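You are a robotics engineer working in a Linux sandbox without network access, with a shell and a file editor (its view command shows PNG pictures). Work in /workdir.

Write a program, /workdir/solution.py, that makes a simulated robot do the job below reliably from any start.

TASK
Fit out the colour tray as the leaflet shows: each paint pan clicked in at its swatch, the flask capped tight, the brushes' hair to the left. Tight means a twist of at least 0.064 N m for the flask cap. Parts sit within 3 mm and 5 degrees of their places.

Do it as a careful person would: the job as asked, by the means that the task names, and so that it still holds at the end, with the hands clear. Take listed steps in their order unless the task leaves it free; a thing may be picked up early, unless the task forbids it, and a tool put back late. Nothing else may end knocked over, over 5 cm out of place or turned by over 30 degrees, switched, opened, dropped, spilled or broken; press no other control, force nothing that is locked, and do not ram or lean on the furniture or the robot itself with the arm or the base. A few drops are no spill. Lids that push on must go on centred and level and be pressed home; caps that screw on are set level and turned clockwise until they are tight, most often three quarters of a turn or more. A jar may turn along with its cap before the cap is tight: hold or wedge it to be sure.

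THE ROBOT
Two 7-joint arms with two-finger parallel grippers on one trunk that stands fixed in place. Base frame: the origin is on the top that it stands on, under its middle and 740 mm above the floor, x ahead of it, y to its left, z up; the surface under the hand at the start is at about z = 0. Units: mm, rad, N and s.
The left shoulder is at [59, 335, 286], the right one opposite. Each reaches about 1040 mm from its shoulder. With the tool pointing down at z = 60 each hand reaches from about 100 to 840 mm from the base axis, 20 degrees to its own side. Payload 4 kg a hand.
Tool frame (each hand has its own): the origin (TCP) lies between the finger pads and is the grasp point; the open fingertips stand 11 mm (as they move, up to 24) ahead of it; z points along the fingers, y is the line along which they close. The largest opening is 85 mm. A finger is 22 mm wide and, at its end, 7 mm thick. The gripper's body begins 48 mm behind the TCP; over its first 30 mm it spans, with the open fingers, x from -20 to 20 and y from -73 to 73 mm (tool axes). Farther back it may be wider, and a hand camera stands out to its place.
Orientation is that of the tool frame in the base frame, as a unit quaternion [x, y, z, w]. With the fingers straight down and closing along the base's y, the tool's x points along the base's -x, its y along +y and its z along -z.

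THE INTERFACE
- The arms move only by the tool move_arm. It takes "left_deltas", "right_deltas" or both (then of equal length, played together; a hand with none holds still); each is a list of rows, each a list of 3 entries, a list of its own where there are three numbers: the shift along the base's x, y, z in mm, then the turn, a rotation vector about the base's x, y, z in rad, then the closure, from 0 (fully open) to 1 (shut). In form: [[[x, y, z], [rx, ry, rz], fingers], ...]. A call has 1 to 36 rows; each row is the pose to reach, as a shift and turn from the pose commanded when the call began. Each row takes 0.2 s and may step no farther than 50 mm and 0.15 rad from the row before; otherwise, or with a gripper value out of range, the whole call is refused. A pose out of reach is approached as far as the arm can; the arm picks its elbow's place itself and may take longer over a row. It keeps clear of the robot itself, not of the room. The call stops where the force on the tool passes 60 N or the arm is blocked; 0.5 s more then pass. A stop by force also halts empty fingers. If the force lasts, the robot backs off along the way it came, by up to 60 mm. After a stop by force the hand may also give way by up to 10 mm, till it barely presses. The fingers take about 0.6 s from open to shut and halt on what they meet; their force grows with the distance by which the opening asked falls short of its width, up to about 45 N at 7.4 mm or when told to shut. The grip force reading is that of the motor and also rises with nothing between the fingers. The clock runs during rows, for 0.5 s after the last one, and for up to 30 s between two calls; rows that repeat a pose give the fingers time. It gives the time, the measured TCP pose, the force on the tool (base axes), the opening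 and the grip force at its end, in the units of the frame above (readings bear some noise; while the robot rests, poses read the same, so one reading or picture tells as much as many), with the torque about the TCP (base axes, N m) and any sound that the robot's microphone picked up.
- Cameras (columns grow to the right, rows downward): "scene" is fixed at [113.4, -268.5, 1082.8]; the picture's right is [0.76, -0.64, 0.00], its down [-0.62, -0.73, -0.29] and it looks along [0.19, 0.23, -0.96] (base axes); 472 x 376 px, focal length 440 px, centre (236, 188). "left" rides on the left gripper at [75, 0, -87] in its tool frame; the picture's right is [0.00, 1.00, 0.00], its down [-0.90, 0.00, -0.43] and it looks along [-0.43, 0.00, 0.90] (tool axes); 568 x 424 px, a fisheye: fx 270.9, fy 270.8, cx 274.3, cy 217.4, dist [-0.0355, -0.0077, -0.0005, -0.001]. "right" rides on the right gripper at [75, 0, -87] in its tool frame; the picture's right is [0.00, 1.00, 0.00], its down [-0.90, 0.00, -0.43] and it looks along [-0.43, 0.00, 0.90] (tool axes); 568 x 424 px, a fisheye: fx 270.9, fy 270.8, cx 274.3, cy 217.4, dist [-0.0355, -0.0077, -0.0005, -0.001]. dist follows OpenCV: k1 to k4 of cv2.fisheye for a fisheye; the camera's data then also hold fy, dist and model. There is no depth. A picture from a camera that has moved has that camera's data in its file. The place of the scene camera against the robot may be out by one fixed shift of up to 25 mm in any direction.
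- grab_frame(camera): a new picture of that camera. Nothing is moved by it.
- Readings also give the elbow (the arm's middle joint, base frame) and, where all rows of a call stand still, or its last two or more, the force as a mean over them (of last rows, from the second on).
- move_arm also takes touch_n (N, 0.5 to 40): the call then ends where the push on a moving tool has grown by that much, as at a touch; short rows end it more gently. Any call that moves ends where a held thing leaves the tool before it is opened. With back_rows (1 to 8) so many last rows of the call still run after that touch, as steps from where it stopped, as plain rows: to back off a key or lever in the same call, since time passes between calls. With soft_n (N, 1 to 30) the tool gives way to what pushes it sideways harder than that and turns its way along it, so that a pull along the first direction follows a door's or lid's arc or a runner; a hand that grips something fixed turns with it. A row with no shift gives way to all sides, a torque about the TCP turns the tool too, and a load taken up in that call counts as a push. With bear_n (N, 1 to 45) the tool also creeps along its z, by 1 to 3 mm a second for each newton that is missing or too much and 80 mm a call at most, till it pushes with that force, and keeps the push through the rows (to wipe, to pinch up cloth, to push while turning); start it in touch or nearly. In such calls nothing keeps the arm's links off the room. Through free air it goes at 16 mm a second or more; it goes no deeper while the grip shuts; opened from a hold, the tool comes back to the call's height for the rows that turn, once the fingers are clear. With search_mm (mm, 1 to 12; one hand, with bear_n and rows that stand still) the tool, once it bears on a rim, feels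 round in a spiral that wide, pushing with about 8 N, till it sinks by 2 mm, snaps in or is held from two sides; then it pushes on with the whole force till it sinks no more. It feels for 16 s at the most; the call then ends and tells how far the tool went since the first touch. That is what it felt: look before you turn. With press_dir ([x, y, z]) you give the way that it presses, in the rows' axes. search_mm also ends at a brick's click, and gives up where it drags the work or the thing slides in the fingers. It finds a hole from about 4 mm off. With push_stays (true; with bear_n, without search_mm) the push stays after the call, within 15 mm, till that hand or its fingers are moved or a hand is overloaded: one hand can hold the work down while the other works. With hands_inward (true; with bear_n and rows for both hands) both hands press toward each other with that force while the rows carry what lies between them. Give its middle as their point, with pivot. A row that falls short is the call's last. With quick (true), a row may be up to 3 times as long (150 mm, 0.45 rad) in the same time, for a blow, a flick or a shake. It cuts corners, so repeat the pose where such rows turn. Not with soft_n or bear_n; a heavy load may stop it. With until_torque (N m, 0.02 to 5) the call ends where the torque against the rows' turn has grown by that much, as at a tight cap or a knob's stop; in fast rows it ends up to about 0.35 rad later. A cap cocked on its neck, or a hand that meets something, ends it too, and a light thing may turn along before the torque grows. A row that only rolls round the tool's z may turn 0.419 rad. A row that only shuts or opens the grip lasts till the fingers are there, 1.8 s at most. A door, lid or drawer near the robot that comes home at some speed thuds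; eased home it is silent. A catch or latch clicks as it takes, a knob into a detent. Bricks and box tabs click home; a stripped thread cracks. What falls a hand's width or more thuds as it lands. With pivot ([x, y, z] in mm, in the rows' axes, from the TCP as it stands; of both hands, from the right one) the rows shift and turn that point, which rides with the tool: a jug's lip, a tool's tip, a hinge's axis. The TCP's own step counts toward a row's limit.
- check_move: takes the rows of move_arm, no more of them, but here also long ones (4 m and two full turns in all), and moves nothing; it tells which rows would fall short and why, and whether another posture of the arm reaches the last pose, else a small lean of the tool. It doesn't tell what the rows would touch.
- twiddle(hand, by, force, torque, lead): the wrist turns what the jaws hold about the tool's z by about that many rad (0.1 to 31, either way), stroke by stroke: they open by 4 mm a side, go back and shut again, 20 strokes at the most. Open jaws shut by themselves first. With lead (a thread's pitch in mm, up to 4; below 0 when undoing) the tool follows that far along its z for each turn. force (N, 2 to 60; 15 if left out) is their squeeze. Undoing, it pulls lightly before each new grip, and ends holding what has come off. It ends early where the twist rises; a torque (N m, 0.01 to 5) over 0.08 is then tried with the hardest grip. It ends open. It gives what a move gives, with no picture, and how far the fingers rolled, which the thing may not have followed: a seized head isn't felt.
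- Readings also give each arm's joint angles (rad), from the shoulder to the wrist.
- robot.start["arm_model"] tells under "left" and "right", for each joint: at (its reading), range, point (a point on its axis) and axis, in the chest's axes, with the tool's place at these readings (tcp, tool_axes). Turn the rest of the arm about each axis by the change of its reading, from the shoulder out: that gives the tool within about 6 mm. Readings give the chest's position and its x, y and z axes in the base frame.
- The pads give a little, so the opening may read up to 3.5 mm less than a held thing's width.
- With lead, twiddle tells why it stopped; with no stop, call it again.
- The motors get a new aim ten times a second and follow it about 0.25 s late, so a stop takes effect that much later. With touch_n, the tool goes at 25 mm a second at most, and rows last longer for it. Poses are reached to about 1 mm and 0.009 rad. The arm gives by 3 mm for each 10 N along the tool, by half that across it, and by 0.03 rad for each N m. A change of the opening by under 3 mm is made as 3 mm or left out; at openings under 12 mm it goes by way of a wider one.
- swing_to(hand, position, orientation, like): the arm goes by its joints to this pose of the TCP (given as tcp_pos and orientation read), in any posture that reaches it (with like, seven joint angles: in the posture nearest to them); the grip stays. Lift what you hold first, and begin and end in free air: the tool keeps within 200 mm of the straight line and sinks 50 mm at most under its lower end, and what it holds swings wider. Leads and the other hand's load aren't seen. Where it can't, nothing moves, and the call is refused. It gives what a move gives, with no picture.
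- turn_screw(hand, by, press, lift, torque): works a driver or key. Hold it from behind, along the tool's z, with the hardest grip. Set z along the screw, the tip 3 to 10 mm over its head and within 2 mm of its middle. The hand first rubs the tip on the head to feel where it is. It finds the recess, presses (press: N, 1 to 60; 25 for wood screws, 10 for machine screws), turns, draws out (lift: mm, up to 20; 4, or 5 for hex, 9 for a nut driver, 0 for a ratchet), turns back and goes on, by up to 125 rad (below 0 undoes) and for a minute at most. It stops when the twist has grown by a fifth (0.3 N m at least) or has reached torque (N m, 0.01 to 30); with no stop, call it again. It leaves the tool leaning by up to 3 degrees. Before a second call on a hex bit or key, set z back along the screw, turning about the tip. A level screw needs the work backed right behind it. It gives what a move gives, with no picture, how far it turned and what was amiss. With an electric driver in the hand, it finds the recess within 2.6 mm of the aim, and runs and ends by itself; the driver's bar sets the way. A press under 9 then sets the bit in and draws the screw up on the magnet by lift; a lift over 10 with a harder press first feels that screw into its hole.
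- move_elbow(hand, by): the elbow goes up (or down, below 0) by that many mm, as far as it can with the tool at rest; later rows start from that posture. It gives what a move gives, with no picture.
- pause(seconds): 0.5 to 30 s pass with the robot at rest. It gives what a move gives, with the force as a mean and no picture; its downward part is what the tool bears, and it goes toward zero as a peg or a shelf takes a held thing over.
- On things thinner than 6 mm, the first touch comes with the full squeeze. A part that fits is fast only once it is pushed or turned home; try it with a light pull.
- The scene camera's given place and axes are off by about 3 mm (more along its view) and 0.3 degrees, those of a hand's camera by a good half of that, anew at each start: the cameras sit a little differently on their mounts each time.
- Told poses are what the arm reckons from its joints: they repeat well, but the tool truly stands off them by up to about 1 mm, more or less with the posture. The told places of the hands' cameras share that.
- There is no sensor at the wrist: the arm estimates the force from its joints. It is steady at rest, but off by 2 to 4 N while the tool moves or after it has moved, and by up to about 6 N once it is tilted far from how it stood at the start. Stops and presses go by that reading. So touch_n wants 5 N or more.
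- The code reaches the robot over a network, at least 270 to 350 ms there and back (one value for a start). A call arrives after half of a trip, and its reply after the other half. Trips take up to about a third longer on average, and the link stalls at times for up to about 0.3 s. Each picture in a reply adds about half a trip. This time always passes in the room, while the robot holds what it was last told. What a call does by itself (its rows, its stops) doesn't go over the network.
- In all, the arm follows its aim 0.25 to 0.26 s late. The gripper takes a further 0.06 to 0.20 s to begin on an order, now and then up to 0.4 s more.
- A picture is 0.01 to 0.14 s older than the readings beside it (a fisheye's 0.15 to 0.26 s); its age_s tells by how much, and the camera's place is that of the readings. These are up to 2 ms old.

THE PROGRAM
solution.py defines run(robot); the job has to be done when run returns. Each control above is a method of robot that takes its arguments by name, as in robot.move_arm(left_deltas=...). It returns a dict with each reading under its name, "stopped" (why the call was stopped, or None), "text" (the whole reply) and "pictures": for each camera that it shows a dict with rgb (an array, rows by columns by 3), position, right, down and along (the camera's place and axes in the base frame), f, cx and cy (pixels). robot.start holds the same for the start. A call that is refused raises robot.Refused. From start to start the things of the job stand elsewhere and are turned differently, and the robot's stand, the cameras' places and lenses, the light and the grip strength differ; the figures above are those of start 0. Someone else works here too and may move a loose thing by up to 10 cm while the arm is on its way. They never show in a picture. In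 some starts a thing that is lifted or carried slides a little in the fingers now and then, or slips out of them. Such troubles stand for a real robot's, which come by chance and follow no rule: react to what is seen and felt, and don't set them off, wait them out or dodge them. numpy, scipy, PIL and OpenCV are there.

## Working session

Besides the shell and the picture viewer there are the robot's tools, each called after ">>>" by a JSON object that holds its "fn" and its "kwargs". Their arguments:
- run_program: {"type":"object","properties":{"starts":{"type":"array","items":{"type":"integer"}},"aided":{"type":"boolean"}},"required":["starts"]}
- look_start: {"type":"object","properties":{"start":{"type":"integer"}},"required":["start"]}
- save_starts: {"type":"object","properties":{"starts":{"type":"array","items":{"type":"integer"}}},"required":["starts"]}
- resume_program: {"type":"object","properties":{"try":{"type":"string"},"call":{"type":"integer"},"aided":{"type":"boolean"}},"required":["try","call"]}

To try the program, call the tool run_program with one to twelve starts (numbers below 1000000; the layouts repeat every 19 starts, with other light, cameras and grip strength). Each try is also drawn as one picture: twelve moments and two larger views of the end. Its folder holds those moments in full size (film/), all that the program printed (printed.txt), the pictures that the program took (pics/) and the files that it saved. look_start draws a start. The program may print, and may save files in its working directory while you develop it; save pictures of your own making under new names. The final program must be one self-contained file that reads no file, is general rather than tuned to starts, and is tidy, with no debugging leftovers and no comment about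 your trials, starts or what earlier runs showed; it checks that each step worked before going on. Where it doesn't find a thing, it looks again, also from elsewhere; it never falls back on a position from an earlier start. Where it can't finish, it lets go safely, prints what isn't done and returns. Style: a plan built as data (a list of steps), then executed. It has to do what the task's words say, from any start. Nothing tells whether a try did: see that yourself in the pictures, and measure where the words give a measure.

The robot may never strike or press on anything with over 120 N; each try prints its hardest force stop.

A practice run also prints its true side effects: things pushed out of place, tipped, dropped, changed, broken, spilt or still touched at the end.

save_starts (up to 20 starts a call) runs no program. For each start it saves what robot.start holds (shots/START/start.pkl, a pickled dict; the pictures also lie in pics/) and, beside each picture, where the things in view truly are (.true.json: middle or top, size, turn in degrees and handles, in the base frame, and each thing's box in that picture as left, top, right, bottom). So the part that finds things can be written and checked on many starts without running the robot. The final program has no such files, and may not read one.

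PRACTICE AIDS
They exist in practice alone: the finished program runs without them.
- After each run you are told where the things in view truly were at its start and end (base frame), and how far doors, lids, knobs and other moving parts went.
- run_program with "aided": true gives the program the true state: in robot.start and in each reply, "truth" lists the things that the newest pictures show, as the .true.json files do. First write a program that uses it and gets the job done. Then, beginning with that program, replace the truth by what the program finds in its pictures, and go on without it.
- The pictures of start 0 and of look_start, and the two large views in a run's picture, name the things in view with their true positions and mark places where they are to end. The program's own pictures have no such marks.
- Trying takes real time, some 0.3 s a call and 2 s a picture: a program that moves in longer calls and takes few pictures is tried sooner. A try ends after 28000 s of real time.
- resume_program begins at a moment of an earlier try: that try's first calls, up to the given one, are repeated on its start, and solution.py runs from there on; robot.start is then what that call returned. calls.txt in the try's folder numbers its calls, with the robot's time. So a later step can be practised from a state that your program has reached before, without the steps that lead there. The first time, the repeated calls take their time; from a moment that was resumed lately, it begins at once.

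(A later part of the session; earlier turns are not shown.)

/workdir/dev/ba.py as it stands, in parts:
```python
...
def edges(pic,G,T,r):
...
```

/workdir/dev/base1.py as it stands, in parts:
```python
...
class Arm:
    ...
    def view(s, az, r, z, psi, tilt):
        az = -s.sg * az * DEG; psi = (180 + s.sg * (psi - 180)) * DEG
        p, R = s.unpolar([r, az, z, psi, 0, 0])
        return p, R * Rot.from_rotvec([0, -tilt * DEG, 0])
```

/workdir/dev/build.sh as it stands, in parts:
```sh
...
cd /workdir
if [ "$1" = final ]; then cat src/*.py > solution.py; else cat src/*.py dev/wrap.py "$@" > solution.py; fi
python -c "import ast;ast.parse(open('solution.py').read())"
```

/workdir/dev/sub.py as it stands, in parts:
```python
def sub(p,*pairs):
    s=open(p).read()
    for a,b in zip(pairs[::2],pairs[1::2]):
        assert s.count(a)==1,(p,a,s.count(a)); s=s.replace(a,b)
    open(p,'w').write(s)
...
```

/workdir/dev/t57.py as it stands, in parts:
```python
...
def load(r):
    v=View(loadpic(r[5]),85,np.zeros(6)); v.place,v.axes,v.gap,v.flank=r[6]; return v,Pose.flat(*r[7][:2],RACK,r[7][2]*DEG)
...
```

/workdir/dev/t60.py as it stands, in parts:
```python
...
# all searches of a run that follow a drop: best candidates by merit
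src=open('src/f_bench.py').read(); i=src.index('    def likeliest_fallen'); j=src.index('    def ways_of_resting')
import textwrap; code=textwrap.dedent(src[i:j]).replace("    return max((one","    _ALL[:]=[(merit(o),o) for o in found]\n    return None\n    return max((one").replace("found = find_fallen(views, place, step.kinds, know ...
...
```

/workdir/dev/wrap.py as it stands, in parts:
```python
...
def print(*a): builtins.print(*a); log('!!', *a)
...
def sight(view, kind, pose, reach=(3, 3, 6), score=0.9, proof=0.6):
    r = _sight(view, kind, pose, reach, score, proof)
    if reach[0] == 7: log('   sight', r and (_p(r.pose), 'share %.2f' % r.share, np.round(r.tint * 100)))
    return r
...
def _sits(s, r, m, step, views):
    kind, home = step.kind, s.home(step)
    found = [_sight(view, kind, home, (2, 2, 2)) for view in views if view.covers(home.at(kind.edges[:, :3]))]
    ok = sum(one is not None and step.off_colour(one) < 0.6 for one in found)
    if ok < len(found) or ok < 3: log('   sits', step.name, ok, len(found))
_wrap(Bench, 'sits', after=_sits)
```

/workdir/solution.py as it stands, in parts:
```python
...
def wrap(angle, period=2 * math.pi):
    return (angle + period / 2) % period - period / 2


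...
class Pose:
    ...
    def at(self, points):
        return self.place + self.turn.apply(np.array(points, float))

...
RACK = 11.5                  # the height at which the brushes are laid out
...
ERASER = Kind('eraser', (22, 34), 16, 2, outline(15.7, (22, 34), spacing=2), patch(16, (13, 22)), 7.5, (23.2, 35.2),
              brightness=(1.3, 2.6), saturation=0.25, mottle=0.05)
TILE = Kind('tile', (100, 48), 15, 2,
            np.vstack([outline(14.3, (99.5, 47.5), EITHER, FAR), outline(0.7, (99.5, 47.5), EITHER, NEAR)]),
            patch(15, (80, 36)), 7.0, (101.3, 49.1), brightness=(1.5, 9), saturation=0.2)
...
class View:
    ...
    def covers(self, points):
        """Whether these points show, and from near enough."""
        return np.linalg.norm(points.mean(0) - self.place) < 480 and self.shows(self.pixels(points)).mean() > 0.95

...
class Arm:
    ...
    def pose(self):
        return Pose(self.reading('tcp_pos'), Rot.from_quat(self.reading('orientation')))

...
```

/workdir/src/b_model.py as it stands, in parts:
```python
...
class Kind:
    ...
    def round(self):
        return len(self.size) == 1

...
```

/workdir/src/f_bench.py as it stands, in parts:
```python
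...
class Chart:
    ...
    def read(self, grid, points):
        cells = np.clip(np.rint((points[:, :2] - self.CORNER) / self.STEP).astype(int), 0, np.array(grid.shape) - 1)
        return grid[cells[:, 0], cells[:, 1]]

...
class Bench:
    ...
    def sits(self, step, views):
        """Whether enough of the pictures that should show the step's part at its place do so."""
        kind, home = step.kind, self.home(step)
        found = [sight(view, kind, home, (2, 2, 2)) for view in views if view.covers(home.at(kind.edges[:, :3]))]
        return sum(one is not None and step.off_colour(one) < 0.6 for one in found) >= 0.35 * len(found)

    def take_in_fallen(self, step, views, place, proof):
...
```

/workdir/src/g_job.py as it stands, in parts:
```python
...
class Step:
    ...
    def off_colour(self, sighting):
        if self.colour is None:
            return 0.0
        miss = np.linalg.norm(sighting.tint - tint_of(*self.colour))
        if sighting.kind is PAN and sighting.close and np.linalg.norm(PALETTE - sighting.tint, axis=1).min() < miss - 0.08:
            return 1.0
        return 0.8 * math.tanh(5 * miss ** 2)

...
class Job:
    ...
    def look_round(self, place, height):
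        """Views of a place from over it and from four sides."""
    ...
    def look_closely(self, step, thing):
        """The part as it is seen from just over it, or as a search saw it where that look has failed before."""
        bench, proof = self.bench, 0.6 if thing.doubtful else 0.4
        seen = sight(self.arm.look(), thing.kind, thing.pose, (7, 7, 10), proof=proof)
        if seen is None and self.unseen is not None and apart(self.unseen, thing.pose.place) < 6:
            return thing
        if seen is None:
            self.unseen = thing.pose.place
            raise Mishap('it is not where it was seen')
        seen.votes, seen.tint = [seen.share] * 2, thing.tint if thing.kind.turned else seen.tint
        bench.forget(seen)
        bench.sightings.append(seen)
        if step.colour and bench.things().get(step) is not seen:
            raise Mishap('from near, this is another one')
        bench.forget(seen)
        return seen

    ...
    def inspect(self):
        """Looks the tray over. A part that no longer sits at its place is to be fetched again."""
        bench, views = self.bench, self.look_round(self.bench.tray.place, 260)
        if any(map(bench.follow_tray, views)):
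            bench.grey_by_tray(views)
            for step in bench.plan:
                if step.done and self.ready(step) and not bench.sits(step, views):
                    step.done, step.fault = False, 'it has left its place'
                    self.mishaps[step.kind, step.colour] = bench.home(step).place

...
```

```bash
cd /workdir && python - <<'EOF'
import pickle,numpy as np,collections
R={}
for f in 'ab':
    for k,v in pickle.load(open(f'/tmp/S{f}.pkl','rb')).items(): R.setdefault(k,[]).extend(v)
for k in sorted(R):
    for lim in (110,999):
        a=np.array([r[:3] for r in R[k] if r[3]<lim])
        if len(a): print(k,lim,len(a),'ok',dict(sorted(collections.Counter(a[:,0].astype(int).tolist()).items())),'share',np.round(np.percentile(a[:,2],[0,5,50,95,100]),2))
EOF
```

```text
('black pan', False) 110 26 ok {0: 26} share [0.23 0.23 0.23 0.24 0.26]
('black pan', False) 999 69 ok {0: 69} share [0.1  0.15 0.23 0.28 0.37]
('black pan', True) 110 14 ok {0: 1, 3: 1, 4: 1, 5: 11} share [0.4  0.44 0.55 0.63 0.63]
('black pan', True) 999 52 ok {0: 1, 2: 1, 3: 12, 4: 11, 5: 27} share [0.4  0.43 0.52 0.63 0.65]
('brush', False) 110 60 ok {0: 60} share [0.04 0.06 0.07 0.11 0.33]
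('brush', False) 999 136 ok {0: 136} share [0.04 0.06 0.09 0.33 0.39]
('brush', True) 110 7 ok {3: 2, 5: 5} share [0.87 0.87 0.89 0.94 0.94]
('brush', True) 999 15 ok {3: 4, 4: 3, 5: 8} share [0.83 0.86 0.89 0.95 0.95]
('cap', True) 110 7 ok {2: 1, 3: 1, 4: 2, 5: 3} share [0.76 0.76 0.78 0.88 0.88]
('cap', True) 999 12 ok {2: 1, 3: 5, 4: 3, 5: 3} share [0.61 0.63 0.76 0.87 0.88]
('cup', False) 110 40 ok {0: 39, 1: 1} share [0.21 0.26 0.28 0.31 0.36]
('cup', False) 999 103 ok {0: 101, 1: 2} share [0.21 0.27 0.29 0.35 0.38]
('cup', True) 110 20 ok {4: 2, 5: 18} share [0.37 0.41 0.52 0.64 0.66]
('cup', True) 999 57 ok {2: 2, 3: 13, 4: 13, 5: 29} share [0.33 0.4  0.49 0.63 0.67]
('eraser', False) 110 17 ok {0: 14, 2: 1, 4: 1, 5: 1} share [0.37 0.38 0.62 1.   1.  ]
('eraser', False) 999 58 ok {0: 50, 1: 1, 2: 1, 3: 3, 4: 2, 5: 1} share [0.04 0.06 0.45 1.   1.  ]
('eraser', True) 110 12 ok {0: 3, 1: 2, 2: 1, 4: 2, 5: 4} share [0.56 0.61 0.78 0.9  0.92]
('eraser', True) 999 46 ok {0: 10, 1: 3, 2: 3, 3: 10, 4: 8, 5: 12} share [0.48 0.54 0.87 0.94 0.94]
('flask', False) 110 29 ok {0: 21, 1: 8} share [0.21 0.21 0.31 0.39 0.46]
('flask', False) 999 62 ok {0: 54, 1: 8} share [0.21 0.25 0.31 0.38 0.46]
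('flask', True) 110 8 ok {1: 1, 2: 1, 3: 1, 4: 3, 5: 2} share [0.38 0.39 0.43 0.71 0.84]
('flask', True) 999 13 ok {1: 2, 2: 2, 3: 3, 4: 4, 5: 2} share [0.35 0.36 0.42 0.62 0.84]
('grey pan', False) 110 27 ok {0: 26, 1: 1} share [0.2  0.2  0.23 0.27 0.29]
('grey pan', False) 999 64 ok {0: 61, 1: 1, 5: 2} share [0.18 0.2  0.23 0.29 0.54]
('grey pan', True) 110 16 ok {0: 1, 4: 3, 5: 12} share [0.45 0.49 0.6  0.74 0.77]
('grey pan', True) 999 59 ok {0: 1, 3: 13, 4: 21, 5: 24} share [0.41 0.45 0.56 0.72 0.77]
('pan', False) 110 77 ok {0: 63, 1: 4, 2: 2, 3: 1, 4: 1, 5: 6} share [0.18 0.23 0.23 0.71 0.84]
('pan', False) 999 244 ok {0: 209, 1: 10, 2: 2, 3: 7, 4: 7, 5: 9} share [0.14 0.21 0.23 0.62 0.84]
('pan', True) 110 359 ok {0: 6, 2: 1, 3: 4, 4: 13, 5: 335} share [0.23 0.57 0.71 0.85 0.9 ]
('pan', True) 999 907 ok {0: 7, 2: 4, 3: 233, 4: 171, 5: 492} share [0.21 0.51 0.68 0.82 0.9 ]
('tile', False) 110 9 ok {0: 9} share [0.5  0.5  0.65 0.84 0.84]
('tile', False) 999 35 ok {0: 34, 1: 1} share [0.47 0.5  0.65 0.84 0.96]
('tile', True) 110 17 ok {0: 1, 2: 2, 3: 3, 4: 4, 5: 7} share [0.47 0.48 0.69 0.88 0.89]
('tile', True) 999 29 ok {0: 3, 2: 3, 3: 3, 4: 9, 5: 11} share [0.47 0.5  0.72 0.9  0.93]
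('umber pan', False) 110 20 ok {0: 13, 1: 4, 2: 3} share [0.23 0.23 0.23 0.28 0.28]
('umber pan', False) 999 57 ok {0: 44, 1: 10, 2: 3} share [0.23 0.23 0.23 0.28 0.3 ]
('umber pan', True) 110 22 ok {0: 1, 5: 21} share [0.52 0.54 0.6  0.69 0.7 ]
('umber pan', True) 999 74 ok {0: 1, 3: 16, 4: 20, 5: 37} share [0.45 0.48 0.61 0.71 0.73]
```

```bash
cd /workdir && awk '/== umber/,/== black/' runs/036_start2042/log.txt | grep -v "check\|vias" | grep "take\|sight\|!!\|things\|fallen\|==\|seat\|left the\|pic" | cut -c1-330
```

```text
== umber pan cpu 30
   take [281.2 100.2   0. ] 160.0 (19, 30) q0.93 7 left w 30 lean 0 direct
#157 pic left 
   sight ('[281.6 100.1   0. ] 162.4', 'share 0.98', array([52., 17.,  7.]))
#162 pic left 
#163 327.2 l 2 {'touch_n': 8} [ 334.5 -137.1   52.7] [-91.    0.2] w 21.6 F [ 0.9 -1.1 -1.6] Mz 0.09 stopped in row 2 (left hand): the held thing left the tool  q [  82   52   40   85  -38   56 -119]
!! umber pan: it slipped out of the fingers
#167 pic left 
#171 pic left 
#176 pic left 
#179 pic left 
#183 pic left 
   things grey pa 167,45 q86/6; black p 287,152 q88/10; eraser 176,-128 q109/7; mixing  194,-478 q94/4; back cu 458,-430 q106/5; front c 377,-338 q110/8; flask 269,-364 q93/6; flask c 222,-290 q120/9; red bru 514,-106 q102/3; blue br 478,-104 q103/4 MISSING ['umber pan']
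   take [ 334.4 -137.3   15. ] 88.5 (19, 30) q1.04 5 left w 30 lean 0 direct
#186 pic left 
   sight ('[ 334.6 -137.8   15. ] 88.8', 'share 0.68', array([ 37.,  16., -34.]))
!! umber pan: from near, this is another one
#190 pic left 
#193 pic left 
#197 pic left 
#201 pic left 
#204 pic left 
   things umber p 334,-137 q105/7; grey pa 167,45 q87/8; black p 287,152 q89/13; eraser 176,-128 q111/12; mixing  194,-478 q98/6; back cu 377,-338 q112/11; front c 458,-430 q106/5; flask 269,-364 q93/9; flask c 222,-290 q122/14; red bru 514,-106 q103/5; blue br 478,-104 q104/6 MISSING []
   take [ 334.8 -137.7   15. ] 88.7 (19, 30) q1.04 5 right w 30 lean 0 direct
#209 pic right 
   sight ('[ 334.7 -139.2   15. ] 88.9', 'share 0.51', array([ 37.,  16., -33.]))
!! umber pan: from near, this is another one
#213 pic right 
#216 pic right 
#219 pic right 
#223 pic right 
#226 pic right 
   things umber p 334,-139 q99/7; grey pa 167,45 q87/8; black p 287,152 q89/13; eraser 176,-128 q112/17; mixing  194,-478 q98/6; back cu 377,-338 q112/13; front c 458,-430 q106/6; flask 269,-364 q93/10; flask c 222,-290 q122/16; red bru 514,-106 q106/10; blue br 478,-104 q105/11 MISSING []
   take [ 334.5 -139.1   15. ] 88.6 (19, 30) q0.97 5 right w 30 lean 0 direct
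#231 pic right 
   sight ('[ 333.8 -138.4   15. ] 88.4', 'share 0.70', array([ 52.,  18., -10.]))
#237 pic right 
   seat True above 4.7
== grey pan cpu 43
   take [167.  45.   0.] 80.3 (19, 30) q0.87 8 right w 30 lean 0 direct
#243 pic right 
   sight None
!! grey pan: it is not where it was seen
#247 pic right 
#250 pic right 
#253 pic right 
#257 pic right 
#262 pic right 
   things grey pa 195,124 q94/5; black p 287,152 q91/16; eraser 176,-128 q113/21; mixing  194,-478 q98/6; back cu 377,-338 q112/13; front c 458,-430 q106/6; flask 269,-364 q93/10; flask c 222,-290 q122/17; red bru 514,-106 q107/12; blue br 478,-104 q107/13 MISSING []
   fallen 5 views at [167.  45.   0.] ('[196.8 124.1   1. ] 84.7', (19, 30), 11, '0.85', 'tilt 0')
   take [195.9 124.7   0. ] 84.4 (19, 30) q0.95 5 left w 30 lean 0 direct
#268 pic left 
   sight ('[196.5 126.    0. ] 85.1', 'share 1.00', array([-11.,  -9.,  -8.]))
#273 pic left 
   seat True above 4.8
== black pan cpu 49
```

```bash
cd /workdir && cat dev/sub.py && python - <<'EOF'
exec(open('dev/sub.py').read())
sub('src/f_bench.py','''        """Whether enough of the pictures that should show the step's part at its place do so."""
        kind, home = step.kind, self.home(step)
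        found = [sight(view, kind, home, (2, 2, 2)) for view in views if view.covers(home.at(kind.edges[:, :3]))]
        return sum(one is not None and step.off_colour(one) < 0.6 for one in found) >= 0.35 * len(found)
''','''        """Whether some of the pictures that should show the step's part at its place do so, in light or shade."""
        kind = replace(step.kind, brightness=(0.8, 9)) if step.kind in (ERASER, TILE) else step.kind
        home = self.home(step)
        found = [sight(view, kind, home, (2, 2, 2)) for view in views if view.covers(home.at(kind.edges[:, :3]))]
        return sum(one is not None and step.off_colour(one) < 0.6 for one in found) >= 0.2 * len(found)
''')
sub('src/g_job.py','''        """Looks the tray over. A part that no longer sits at its place is to be fetched again."""
        bench, views = self.bench, self.look_round(self.bench.tray.place, 260)
''','''        """Looks both halves of the tray over. A part that no longer sits at its place is to be fetched again."""
        bench = self.bench
        views = [view for x in (-60, 95) for view in self.look_round(bench.tray.at([x, -10, 0]), 260)]
''','''        seen.votes, seen.tint = [seen.share] * 2, thing.tint if thing.kind.turned else seen.tint
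''','''        seen.votes = [seen.share] * 2
        if thing.kind.turned or thing.pose.place[2] > RACK:
            seen.tint = thing.tint
''')
sub('dev/wrap.py','''    kind, home = step.kind, s.home(step)
    found = [_sight''','''    kind, home = replace(step.kind, brightness=(0.8, 9)) if step.kind in (ERASER, TILE) else step.kind, s.home(step)
    found = [_sight''','if ok < len(found) or ok < 3:','if ok < .6 * len(found) or ok < 3:')
EOF
dev/build.sh && python -c "import ast;ast.parse(open('solution.py').read())"
```

```text
def sub(p,*pairs):
    s=open(p).read()
    for a,b in zip(pairs[::2],pairs[1::2]):
        assert s.count(a)==1,(p,a,s.count(a)); s=s.replace(a,b)
    open(p,'w').write(s)
def between(p,a,b,new):
    s=open(p).read(); i=s.index(a); j=s.index(b,i) if b else len(s); open(p,'w').write(s[:i]+new+s[j:])
```

>>> {"fn": "run_program", "kwargs": {"starts": [2049,2050,2051,2052,2053,2054,2055,2056,2057,2058]}}

```text
start 2049: the program ran to its end; ended at 867 s after 474 calls; force stops 0; side effects: none; picture: runs/037_start2049/film.png
truly, at the start (base frame, mm): colour tray middle [346.0, 24.0, 17.0], turned -90.0 degrees; square water flask middle [347.0, -232.0, 26.0], turned -17.0 degrees; brass dipper cup middle [184.0, 103.0, 14.0], turned -177.0 degrees; brass dipper cup middle [169.0, 33.0, 14.0], turned -82.0 degrees; putty eraser middle [257.0, -206.0, 8.0], turned 158.0 degrees; china mixing tile middle [437.0, -328.0, 8.0], turned 122.0 degrees; red pocket brush middle [519.0, 20.0, 16.0], turned -90.0 degrees; blue pocket brush middle [482.0, 20.0, 16.0], turned -90.0 degrees; yellow paint pan middle [504.0, 170.0, 6.0], turned -71.0 degrees; orange paint pan middle [258.0, 369.0, 6.0], turned -128.0 degrees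; red paint pan middle [434.0, 216.0, 6.0], turned -105.0 degrees; pink paint pan middle [257.0, 294.0, 6.0], turned -85.0 degrees; purple paint pan middle [431.0, 358.0, 6.0], turned 29.0 degrees; blue paint pan middle [163.0, 195.0, 6.0], turned 122.0 degrees; teal paint pan middle [318.0, 297.0, 6.0], turned -75.0 degrees; green paint pan middle [496.0, 229.0, 6.0], turned -108.0 degrees
truly, at the end (base frame, mm): colour tray middle [346.0, 25.0, 17.0], turned -90.0 degrees; square water flask middle [406.0, -37.0, 40.0], turned 88.0 degrees; brass dipper cup middle [348.0, -97.0, 28.0], turned 138.0 degrees; brass dipper cup middle [407.0, -97.0, 28.0], turned -106.0 degrees; putty eraser middle [347.0, -37.0, 22.0], turned -90.0 degrees; china mixing tile middle [287.0, -69.0, 22.0], turned -90.0 degrees; red pocket brush middle [295.0, 79.0, 29.0], turned -90.0 degrees; blue pocket brush middle [267.0, 78.0, 29.0], turned -90.0 degrees; yellow paint pan middle [400.0, 157.0, 20.0], turned -90.0 degrees; orange paint pan middle [400.0, 128.0, 20.0], turned 90.0 degrees; red paint pan middle [400.0, 99.0, 20.0], turned -89.0 degrees; pink paint pan middle [401.0, 70.0, 20.0], turned -90.0 degrees; purple paint pan middle [401.0, 41.0, 20.0], turned -90.0 degrees; blue paint pan middle [401.0, 12.0, 20.0], turned 90.0 degrees; teal paint pan middle [346.0, 157.0, 20.0], turned -89.0 degrees; green paint pan middle [346.0, 128.0, 20.0], turned -90.0 degrees
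buff pan: it is not where it was seen
buff pan: it slipped out of the fingers
buff pan: the left hand did not arrive
flask: it could not be seated
flask: it slipped out of the fingers
flask: it could not be seated

start 2050: the program ran to its end; ended at 650 s after 318 calls; force stops 0; side effects: none; picture: runs/037_start2050/film.png
truly, at the start (base frame, mm): colour tray middle [338.0, -80.0, 17.0], turned -90.0 degrees; square water flask middle [148.0, -141.0, 26.0], turned 161.0 degrees; brass dipper cup middle [307.0, -378.0, 14.0], turned -49.0 degrees; brass dipper cup middle [515.0, -448.0, 14.0], turned 27.0 degrees; putty eraser middle [504.0, 51.0, 8.0], turned -83.0 degrees; china mixing tile middle [458.0, -316.0, 8.0], turned 127.0 degrees; red pocket brush middle [511.0, -90.0, 16.0], turned -90.0 degrees; blue pocket brush middle [474.0, -90.0, 16.0], turned -90.0 degrees; yellow paint pan middle [260.0, 106.0, 6.0], turned -93.0 degrees; orange paint pan middle [211.0, 223.0, 6.0], turned -16.0 degrees; red paint pan middle [368.0, 174.0, 6.0], turned -49.0 degrees; pink paint pan middle [307.0, 183.0, 6.0], turned -98.0 degrees; purple paint pan middle [474.0, 248.0, 6.0], turned -93.0 degrees; blue paint pan middle [113.0, 98.0, 6.0], turned 35.0 degrees; teal paint pan middle [267.0, 248.0, 6.0], turned 85.0 degrees; green paint pan middle [437.0, 190.0, 6.0], turned -72.0 degrees
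truly, at the end (base frame, mm): colour tray middle [335.0, -85.0, 17.0], turned -88.0 degrees; square water flask middle [397.0, -145.0, 40.0], turned -180.0 degrees; brass dipper cup middle [399.0, -204.0, 28.0], turned -2.0 degrees; brass dipper cup middle [341.0, -206.0, 28.0], turned 7.0 degrees; putty eraser middle [339.0, -147.0, 22.0], turned 92.0 degrees; china mixing tile middle [279.0, -181.0, 22.0], turned -87.0 degrees; red pocket brush middle [283.0, -34.0, 29.0], turned -88.0 degrees; blue pocket brush middle [254.0, -34.0, 29.0], turned -88.0 degrees; yellow paint pan middle [385.0, 49.0, 20.0], turned -88.0 degrees; orange paint pan middle [386.0, 20.0, 20.0], turned -88.0 degrees; red paint pan middle [387.0, -9.0, 20.0], turned -88.0 degrees; pink paint pan middle [388.0, -38.0, 20.0], turned -88.0 degrees; purple paint pan middle [389.0, -67.0, 20.0], turned -87.0 degrees; blue paint pan middle [390.0, -96.0, 20.0], turned 92.0 degrees; teal paint pan middle [331.0, 47.0, 20.0], turned -88.0 degrees; green paint pan middle [332.0, 18.0, 20.0], turned -88.0 degrees

start 2051: the program ran to its end; ended at 672 s after 335 calls; force stops 0; side effects: none; picture: runs/037_start2051/film.png
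truly, at the start (base frame, mm): colour tray middle [344.0, -89.0, 17.0], turned -89.0 degrees; square water flask middle [188.0, -343.0, 26.0], turned 73.0 degrees; brass dipper cup middle [145.0, -129.0, 14.0], turned 77.0 degrees; brass dipper cup middle [180.0, -215.0, 14.0], turned -119.0 degrees; putty eraser middle [307.0, -325.0, 8.0], turned 79.0 degrees; china mixing tile middle [536.0, -388.0, 8.0], turned 26.0 degrees; red pocket brush middle [519.0, -80.0, 16.0], turned -90.0 degrees; blue pocket brush middle [482.0, -80.0, 16.0], turned -90.0 degrees; yellow paint pan middle [369.0, 171.0, 6.0], turned -73.0 degrees; orange paint pan middle [188.0, 185.0, 6.0], turned 0.0 degrees; red paint pan middle [512.0, 52.0, 6.0], turned -122.0 degrees; pink paint pan middle [162.0, 136.0, 6.0], turned -3.0 degrees; purple paint pan middle [507.0, 271.0, 6.0], turned -149.0 degrees; blue paint pan middle [212.0, -50.0, 6.0], turned -56.0 degrees; teal paint pan middle [196.0, 248.0, 6.0], turned 154.0 degrees; green paint pan middle [475.0, 139.0, 6.0], turned -77.0 degrees
truly, at the end (base frame, mm): colour tray middle [343.0, -95.0, 17.0], turned -89.0 degrees; square water flask middle [403.0, -156.0, 40.0], turned 89.0 degrees; brass dipper cup middle [347.0, -217.0, 28.0], turned 101.0 degrees; brass dipper cup middle [404.0, -216.0, 28.0], turned -97.0 degrees; putty eraser middle [346.0, -156.0, 22.0], turned -89.0 degrees; china mixing tile middle [283.0, -189.0, 22.0], turned 91.0 degrees; red pocket brush middle [292.0, -42.0, 30.0], turned -89.0 degrees; blue pocket brush middle [263.0, -42.0, 30.0], turned -89.0 degrees; yellow paint pan middle [396.0, 38.0, 20.0], turned -89.0 degrees; orange paint pan middle [396.0, 9.0, 20.0], turned -89.0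 degrees; red paint pan middle [397.0, -20.0, 20.0], turned -89.0 degrees; pink paint pan middle [397.0, -49.0, 20.0], turned -90.0 degrees; purple paint pan middle [397.0, -78.0, 20.0], turned 91.0 degrees; blue paint pan middle [398.0, -107.0, 20.0], turned 91.0 degrees; teal paint pan middle [342.0, 37.0, 20.0], turned 90.0 degrees; green paint pan middle [342.0, 8.0, 20.0], turned -90.0 degrees

start 2052: the program ran to its end; ended at 652 s after 332 calls; force stops 0; side effects: none; picture: runs/037_start2052/film.png
truly, at the start (base frame, mm): colour tray middle [332.0, -65.0, 17.0], turned -90.0 degrees; square water flask middle [259.0, -341.0, 26.0], turned -76.0 degrees; brass dipper cup middle [451.0, -264.0, 14.0], turned -44.0 degrees; brass dipper cup middle [146.0, -268.0, 14.0], turned -165.0 degrees; putty eraser middle [181.0, -158.0, 8.0], turned -20.0 degrees; china mixing tile middle [487.0, -407.0, 8.0], turned -135.0 degrees; red pocket brush middle [512.0, -81.0, 16.0], turned -86.0 degrees; blue pocket brush middle [475.0, -83.0, 16.0], turned -86.0 degrees; yellow paint pan middle [392.0, 165.0, 6.0], turned -83.0 degrees; orange paint pan middle [120.0, 162.0, 6.0], turned 12.0 degrees; red paint pan middle [510.0, 104.0, 6.0], turned 114.0 degrees; pink paint pan middle [262.0, 128.0, 6.0], turned -79.0 degrees; purple paint pan middle [392.0, 247.0, 6.0], turned 70.0 degrees; blue paint pan middle [107.0, 107.0, 6.0], turned -91.0 degrees; teal paint pan middle [238.0, 247.0, 6.0], turned 172.0 degrees; green paint pan middle [493.0, 203.0, 6.0], turned -136.0 degrees
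truly, at the end (base frame, mm): colour tray middle [328.0, -64.0, 17.0], turned -90.0 degrees; square water flask middle [388.0, -126.0, 40.0], turned -2.0 degrees; brass dipper cup middle [388.0, -185.0, 28.0], turned -22.0 degrees; brass dipper cup middle [330.0, -185.0, 28.0], turned -165.0 degrees; putty eraser middle [330.0, -126.0, 22.0], turned 90.0 degrees; china mixing tile middle [268.0, -158.0, 22.0], turned 90.0 degrees; red pocket brush middle [278.0, -11.0, 29.0], turned -90.0 degrees; blue pocket brush middle [249.0, -11.0, 30.0], turned -90.0 degrees; yellow paint pan middle [383.0, 68.0, 20.0], turned -90.0 degrees; orange paint pan middle [383.0, 39.0, 20.0], turned -90.0 degrees; red paint pan middle [383.0, 10.0, 20.0], turned 90.0 degrees; pink paint pan middle [383.0, -19.0, 20.0], turned -90.0 degrees; purple paint pan middle [383.0, -48.0, 20.0], turned 90.0 degrees; blue paint pan middle [383.0, -77.0, 20.0], turned -90.0 degrees; teal paint pan middle [329.0, 68.0, 20.0], turned 90.0 degrees; green paint pan middle [329.0, 39.0, 20.0], turned -89.0 degrees

start 2053: the program ran to its end; ended at 679 s after 334 calls; force stops 0; side effects: none; picture: runs/037_start2053/film.png
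truly, at the start (base frame, mm): colour tray middle [338.0, 20.0, 17.0], turned -90.0 degrees; square water flask middle [158.0, -53.0, 26.0], turned 171.0 degrees; brass dipper cup middle [218.0, -209.0, 14.0], turned -76.0 degrees; brass dipper cup middle [482.0, -149.0, 14.0], turned 74.0 degrees; putty eraser middle [379.0, -199.0, 8.0], turned -62.0 degrees; china mixing tile middle [488.0, -239.0, 8.0], turned -91.0 degrees; red pocket brush middle [508.0, 7.0, 16.0], turned -90.0 degrees; blue pocket brush middle [471.0, 7.0, 16.0], turned -90.0 degrees; yellow paint pan middle [490.0, 141.0, 6.0], turned -99.0 degrees; orange paint pan middle [22.0, 256.0, 6.0], turned 12.0 degrees; red paint pan middle [502.0, 209.0, 6.0], turned -68.0 degrees; pink paint pan middle [273.0, 270.0, 6.0], turned -95.0 degrees; purple paint pan middle [412.0, 416.0, 6.0], turned 54.0 degrees; blue paint pan middle [135.0, 170.0, 6.0], turned -124.0 degrees; teal paint pan middle [384.0, 265.0, 6.0], turned 11.0 degrees; green paint pan middle [493.0, 300.0, 6.0], turned -116.0 degrees
truly, at the end (base frame, mm): colour tray middle [334.0, 18.0, 17.0], turned -89.0 degrees; square water flask middle [395.0, -42.0, 40.0], turned 179.0 degrees; brass dipper cup middle [396.0, -102.0, 28.0], turned -97.0 degrees; brass dipper cup middle [339.0, -104.0, 28.0], turned 98.0 degrees; putty eraser middle [338.0, -44.0, 22.0], turned -88.0 degrees; china mixing tile middle [277.0, -77.0, 22.0], turned -89.0 degrees; red pocket brush middle [283.0, 70.0, 29.0], turned -89.0 degrees; blue pocket brush middle [254.0, 70.0, 30.0], turned -89.0 degrees; yellow paint pan middle [386.0, 152.0, 20.0], turned -89.0 degrees; orange paint pan middle [387.0, 123.0, 20.0], turned 91.0 degrees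; red paint pan middle [387.0, 94.0, 20.0], turned -89.0 degrees; pink paint pan middle [388.0, 65.0, 20.0], turned 92.0 degrees; purple paint pan middle [389.0, 36.0, 20.0], turned 91.0 degrees; blue paint pan middle [389.0, 7.0, 20.0], turned -89.0 degrees; teal paint pan middle [332.0, 150.0, 20.0], turned -89.0 degrees; green paint pan middle [333.0, 121.0, 20.0], turned -89.0 degrees

start 2054: the program ran to its end; ended at 824 s after 455 calls; force stops 0; side effects: none; picture: runs/037_start2054/film.png
truly, at the start (base frame, mm): colour tray middle [338.0, 114.0, 17.0], turned -94.0 degrees; square water flask middle [220.0, -94.0, 26.0], turned -175.0 degrees; brass dipper cup middle [312.0, -259.0, 14.0], turned -109.0 degrees; brass dipper cup middle [349.0, -145.0, 14.0], turned -39.0 degrees; putty eraser middle [411.0, -106.0, 8.0], turned -143.0 degrees; china mixing tile middle [487.0, -261.0, 8.0], turned -59.0 degrees; red pocket brush middle [519.0, 120.0, 16.0], turned -90.0 degrees; blue pocket brush middle [482.0, 120.0, 16.0], turned -90.0 degrees; yellow paint pan middle [486.0, 278.0, 6.0], turned 42.0 degrees; orange paint pan middle [66.0, 448.0, 6.0], turned 3.0 degrees; red paint pan middle [363.0, 393.0, 6.0], turned -101.0 degrees; pink paint pan middle [314.0, 396.0, 6.0], turned -97.0 degrees; purple paint pan middle [429.0, 540.0, 6.0], turned 88.0 degrees; blue paint pan middle [103.0, 166.0, 6.0], turned -2.0 degrees; teal paint pan middle [235.0, 455.0, 6.0], turned 157.0 degrees; green paint pan middle [424.0, 318.0, 6.0], turned -104.0 degrees
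truly, at the end (base frame, mm): colour tray middle [335.0, 109.0, 17.0], turned -96.0 degrees; square water flask middle [389.0, 41.0, 40.0], turned 172.0 degrees; brass dipper cup middle [324.0, -12.0, 28.0], turned -93.0 degrees; brass dipper cup middle [382.0, -19.0, 28.0], turned -29.0 degrees; putty eraser middle [331.0, 47.0, 22.0], turned -96.0 degrees; china mixing tile middle [266.0, 22.0, 22.0], turned -96.0 degrees; red pocket brush middle [291.0, 167.0, 29.0], turned -96.0 degrees; blue pocket brush middle [263.0, 170.0, 29.0], turned -96.0 degrees; yellow paint pan middle [404.0, 234.0, 20.0], turned -96.0 degrees; orange paint pan middle [401.0, 205.0, 20.0], turned -96.0 degrees; red paint pan middle [398.0, 177.0, 20.0], turned -96.0 degrees; pink paint pan middle [395.0, 148.0, 20.0], turned -96.0 degrees; purple paint pan middle [392.0, 119.0, 20.0], turned 84.0 degrees; blue paint pan middle [389.0, 90.0, 20.0], turned -96.0 degrees; teal paint pan middle [350.0, 240.0, 20.0], turned 84.0 degrees; green paint pan middle [347.0, 211.0, 20.0], turned -96.0 degrees
pink pan: it slipped out of the fingers
blue pan: it slipped out of the fingers
grey pan: it slipped out of the fingers

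start 2055: the program ran to its end; ended at 681 s after 379 calls; force stops 0; side effects: none; picture: runs/037_start2055/film.png
truly, at the start (base frame, mm): colour tray middle [345.0, -6.0, 17.0], turned -88.0 degrees; square water flask middle [153.0, -156.0, 26.0], turned -47.0 degrees; brass dipper cup middle [221.0, -234.0, 14.0], turned 10.0 degrees; brass dipper cup middle [286.0, -332.0, 14.0], turned -87.0 degrees; putty eraser middle [373.0, -293.0, 8.0], turned 10.0 degrees; china mixing tile middle [473.0, -245.0, 8.0], turned 165.0 degrees; red pocket brush middle [519.0, 20.0, 16.0], turned -90.0 degrees; blue pocket brush middle [482.0, 20.0, 16.0], turned -90.0 degrees; yellow paint pan middle [295.0, 318.0, 6.0], turned -99.0 degrees; orange paint pan middle [198.0, 339.0, 6.0], turned 58.0 degrees; red paint pan middle [383.0, 250.0, 6.0], turned -89.0 degrees; pink paint pan middle [263.0, 223.0, 6.0], turned -78.0 degrees; purple paint pan middle [495.0, 340.0, 6.0], turned 29.0 degrees; blue paint pan middle [111.0, 128.0, 6.0], turned -112.0 degrees; teal paint pan middle [183.0, 257.0, 6.0], turned 162.0 degrees; green paint pan middle [456.0, 285.0, 6.0], turned -171.0 degrees
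truly, at the end (base frame, mm): colour tray middle [343.0, -7.0, 17.0], turned -87.0 degrees; square water flask middle [406.0, -66.0, 40.0], turned 1.0 degrees; brass dipper cup middle [352.0, -129.0, 28.0], turned -166.0 degrees; brass dipper cup middle [410.0, -125.0, 28.0], turned -17.0 degrees; putty eraser middle [349.0, -68.0, 22.0], turned 93.0 degrees; china mixing tile middle [289.0, -104.0, 22.0], turned -87.0 degrees; red pocket brush middle [290.0, 44.0, 29.0], turned -87.0 degrees; blue pocket brush middle [262.0, 42.0, 29.0], turned -87.0 degrees; yellow paint pan middle [391.0, 127.0, 20.0], turned -87.0 degrees; orange paint pan middle [393.0, 98.0, 20.0], turned 94.0 degrees; red paint pan middle [394.0, 70.0, 20.0], turned -87.0 degrees; pink paint pan middle [396.0, 41.0, 20.0], turned -87.0 degrees; purple paint pan middle [397.0, 12.0, 20.0], turned -87.0 degrees; blue paint pan middle [399.0, -17.0, 20.0], turned -87.0 degrees; teal paint pan middle [337.0, 125.0, 20.0], turned 93.0 degrees; green paint pan middle [339.0, 96.0, 20.0], turned -87.0 degrees
blue pan: it is not where it was seen

start 2056: the program ran to its end; ended at 645 s after 372 calls; force stops 0; side effects: none; picture: runs/037_start2056/film.png
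truly, at the start (base frame, mm): colour tray middle [346.0, -140.0, 17.0], turned -91.0 degrees; square water flask middle [325.0, -355.0, 26.0], turned -96.0 degrees; brass dipper cup middle [490.0, -262.0, 14.0], turned -28.0 degrees; brass dipper cup middle [372.0, -415.0, 14.0], turned 60.0 degrees; putty eraser middle [126.0, -210.0, 8.0], turned 89.0 degrees; china mixing tile middle [455.0, -402.0, 8.0], turned 76.0 degrees; red pocket brush middle [519.0, -130.0, 16.0], turned -90.0 degrees; blue pocket brush middle [482.0, -130.0, 16.0], turned -90.0 degrees; yellow paint pan middle [259.0, 50.0, 6.0], turned -95.0 degrees; orange paint pan middle [107.0, 89.0, 6.0], turned -27.0 degrees; red paint pan middle [514.0, 77.0, 6.0], turned -71.0 degrees; pink paint pan middle [373.0, 137.0, 6.0], turned -111.0 degrees; purple paint pan middle [486.0, 176.0, 6.0], turned -47.0 degrees; blue paint pan middle [190.0, -23.0, 6.0], turned -90.0 degrees; teal paint pan middle [327.0, 185.0, 6.0], turned 110.0 degrees; green paint pan middle [436.0, 109.0, 6.0], turned -99.0 degrees
truly, at the end (base frame, mm): colour tray middle [341.0, -140.0, 17.0], turned -90.0 degrees; square water flask middle [401.0, -202.0, 40.0], turned -92.0 degrees; brass dipper cup middle [401.0, -261.0, 28.0], turned -5.0 degrees; brass dipper cup middle [343.0, -262.0, 29.0], turned 78.0 degrees; putty eraser middle [343.0, -202.0, 22.0], turned 90.0 degrees; china mixing tile middle [281.0, -234.0, 22.0], turned 90.0 degrees; red pocket brush middle [291.0, -86.0, 29.0], turned -90.0 degrees; blue pocket brush middle [262.0, -85.0, 29.0], turned -90.0 degrees; yellow paint pan middle [396.0, -8.0, 20.0], turned -91.0 degrees; orange paint pan middle [396.0, -37.0, 20.0], turned -90.0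 degrees; red paint pan middle [396.0, -66.0, 20.0], turned -90.0 degrees; pink paint pan middle [396.0, -95.0, 20.0], turned 90.0 degrees; purple paint pan middle [396.0, -124.0, 20.0], turned -90.0 degrees; blue paint pan middle [396.0, -153.0, 20.0], turned -91.0 degrees; teal paint pan middle [342.0, -8.0, 20.0], turned 90.0 degrees; green paint pan middle [342.0, -37.0, 20.0], turned -90.0 degrees
orange pan: it is not where it was seen
teal pan: the fingers did not close on it

start 2057: the program ran to its end; ended at 924 s after 530 calls; force stops 0; side effects: none; picture: runs/037_start2057/film.png
truly, at the start (base frame, mm): colour tray middle [238.0, -30.0, 17.0], turned -90.0 degrees; square water flask middle [12.0, -111.0, 26.0], turned -174.0 degrees; brass dipper cup middle [411.0, -358.0, 14.0], turned 147.0 degrees; brass dipper cup middle [150.0, -458.0, 14.0], turned 155.0 degrees; putty eraser middle [199.0, -253.0, 8.0], turned 41.0 degrees; china mixing tile middle [296.0, -339.0, 8.0], turned 92.0 degrees; red pocket brush middle [411.0, -61.0, 16.0], turned -93.0 degrees; blue pocket brush middle [374.0, -59.0, 16.0], turned -93.0 degrees; yellow paint pan middle [346.0, 208.0, 6.0], turned -105.0 degrees; orange paint pan middle [-11.0, 280.0, 6.0], turned 132.0 degrees; red paint pan middle [400.0, 106.0, 6.0], turned 160.0 degrees; pink paint pan middle [96.0, 177.0, 6.0], turned -120.0 degrees; purple paint pan middle [485.0, 292.0, 6.0], turned 60.0 degrees; blue paint pan middle [156.0, 178.0, 6.0], turned -100.0 degrees; teal paint pan middle [217.0, 229.0, 6.0], turned 23.0 degrees; green paint pan middle [241.0, 286.0, 6.0], turned 147.0 degrees
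truly, at the end (base frame, mm): colour tray middle [238.0, -30.0, 17.0], turned -89.0 degrees; square water flask middle [299.0, -91.0, 40.0], turned 89.0 degrees; brass dipper cup middle [301.0, -151.0, 29.0], turned -144.0 degrees; brass dipper cup middle [243.0, -152.0, 29.0], turned -123.0 degrees; putty eraser middle [242.0, -93.0, 22.0], turned 91.0 degrees; china mixing tile middle [180.0, -125.0, 22.0], turned 92.0 degrees; red pocket brush middle [188.0, 23.0, 29.0], turned -89.0 degrees; blue pocket brush middle [159.0, 23.0, 30.0], turned -89.0 degrees; yellow paint pan middle [291.0, 103.0, 20.0], turned -89.0 degrees; orange paint pan middle [291.0, 74.0, 20.0], turned -89.0 degrees; red paint pan middle [292.0, 45.0, 20.0], turned 91.0 degrees; pink paint pan middle [292.0, 16.0, 20.0], turned 91.0 degrees; purple paint pan middle [293.0, -13.0, 20.0], turned -89.0 degrees; blue paint pan middle [293.0, -42.0, 20.0], turned -89.0 degrees; teal paint pan middle [237.0, 102.0, 20.0], turned -88.0 degrees; green paint pan middle [237.0, 73.0, 20.0], turned 91.0 degrees
pink pan: it slipped out of the fingers
purple pan: it slipped out of the fingers
umber pan: it is not where it was seen
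front cup: it slipped out of the fingers
flask: it slipped out of the fingers

start 2058: the program ran to its end; ended at 626 s after 345 calls; force stops 0; side effects: none; picture: runs/037_start2058/film.png
truly, at the start (base frame, mm): colour tray middle [344.0, 29.0, 17.0], turned -88.0 degrees; square water flask middle [257.0, -230.0, 26.0], turned -76.0 degrees; brass dipper cup middle [187.0, 64.0, 14.0], turned 47.0 degrees; brass dipper cup middle [460.0, -241.0, 14.0], turned 146.0 degrees; putty eraser middle [397.0, -206.0, 8.0], turned 78.0 degrees; china mixing tile middle [85.0, -189.0, 8.0], turned 94.0 degrees; red pocket brush middle [519.0, 20.0, 16.0], turned -90.0 degrees; blue pocket brush middle [482.0, 20.0, 16.0], turned -90.0 degrees; yellow paint pan middle [375.0, 274.0, 6.0], turned -94.0 degrees; orange paint pan middle [225.0, 392.0, 6.0], turned -68.0 degrees; red paint pan middle [507.0, 233.0, 6.0], turned -100.0 degrees; pink paint pan middle [294.0, 288.0, 6.0], turned -115.0 degrees; purple paint pan middle [461.0, 401.0, 6.0], turned -162.0 degrees; blue paint pan middle [168.0, 134.0, 6.0], turned 63.0 degrees; teal paint pan middle [302.0, 355.0, 6.0], turned 165.0 degrees; green paint pan middle [447.0, 229.0, 6.0], turned -129.0 degrees
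truly, at the end (base frame, mm): colour tray middle [340.0, 29.0, 17.0], turned -87.0 degrees; square water flask middle [404.0, -29.0, 40.0], turned 1.0 degrees; brass dipper cup middle [407.0, -88.0, 28.0], turned 28.0 degrees; brass dipper cup middle [350.0, -92.0, 29.0], turned 171.0 degrees; putty eraser middle [346.0, -32.0, 22.0], turned 93.0 degrees; china mixing tile middle [286.0, -67.0, 22.0], turned 93.0 degrees; red pocket brush middle [287.0, 81.0, 29.0], turned -87.0 degrees; blue pocket brush middle [259.0, 79.0, 29.0], turned -87.0 degrees; yellow paint pan middle [387.0, 164.0, 20.0], turned -86.0 degrees; orange paint pan middle [389.0, 135.0, 20.0], turned -86.0 degrees; red paint pan middle [391.0, 107.0, 20.0], turned -87.0 degrees; pink paint pan middle [392.0, 78.0, 20.0], turned -87.0 degrees; purple paint pan middle [394.0, 49.0, 20.0], turned 93.0 degrees; blue paint pan middle [396.0, 20.0, 20.0], turned 94.0 degrees; teal paint pan middle [334.0, 161.0, 20.0], turned 93.0 degrees; green paint pan middle [335.0, 132.0, 20.0], turned -87.0 degrees
```

```bash
cd /workdir && python dev/endview.py 037 && python dev/sum.py 037 | grep -o "^037_start[0-9]*\|[a-z ]* [0-9]*s [^|]*![^|]*\|T0\.[0-9]*\|inspect [0-9]*s" | tr '\n' ' ' | sed 's/037_start/\n/g' | cut -c1-900; echo; grep -h "sits" runs/037_*/log.txt | sort | uniq -c
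```

```text
2049  buff 138s l !#151 it is not where it was seen! look F l STOP#178 the held thing left the tool  q [ 10  33 !#178 it slipped out of the fingers! look F l>-8 !#206 the left hand did not arrive! look F l S 1.3   flask 126s r S FAIL#336:2.4 !#336 it could not be seated! r STOP#348 the held thing left the tool  q [ 45  35 !#348 it slipped out of the fingers! look r FAIL#376:11.6 !#376 it could not be seated! r S 0.0  T0.240 inspect 37s 
2050 T0.560 inspect 39s 
2051 T0.190 inspect 35s 
2052 T0.300 inspect 35s 
2053 T0.250 inspect 40s 
2054  pink 59s l STOP#89 the held thing left the tool  q [-21  25 !#89 it slipped out of the fingers! look F l S 4.8   blue 73s r STOP#140 the held thing left the tool  q [71 42   !#140 it slipped out of the fingers! look F r 1.1   grey 120s l>-30 l STOP#253 the held thing left the tool  q [ 15  27 !#253 it slipped out of the fingers! look F l>0 look F l 1.1  T0.220 inspect 45s 
2055  blue 77s r !#112 it is not where it was seen! look F r S 4.0  T0.300 inspect 37s 
2056  orange 68s l !#52 it is not where it was seen! look F- r>-23 r 0.8   teal 56s r STOP#142 the held thing left the tool  q [ 88  61 !#143 the fingers did not close on it! look F l 1.0  T0.210 inspect 43s 
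2057  pink 104s r STOP#93 the held thing left the tool  q [ 75  36 !#93 it slipped out of the fingers! look F r>0 look F r 1.4   purple 61s l STOP#161 the held thing left the tool  q [ 48  31 !#161 it slipped out of the fingers! look F l 1.3   umber 70s r !#240 it is not where it was seen! look F r 0.9   front cup 63s r STOP#367 the held thing left the tool  q [ 26  20 !#367 it slipped out of the fingers! UNTW look F r 0.6   flask 80s r>-42 r STOP#422 the held thing left the tool  q [ 19  19 !#422 it slipped out of the fingers! look F r 0.2  T0.320 inspect 35s 
2058 T0.230 inspect 42s 

      3    sits flask 4 7
      3    sits flask cap 4 7
```

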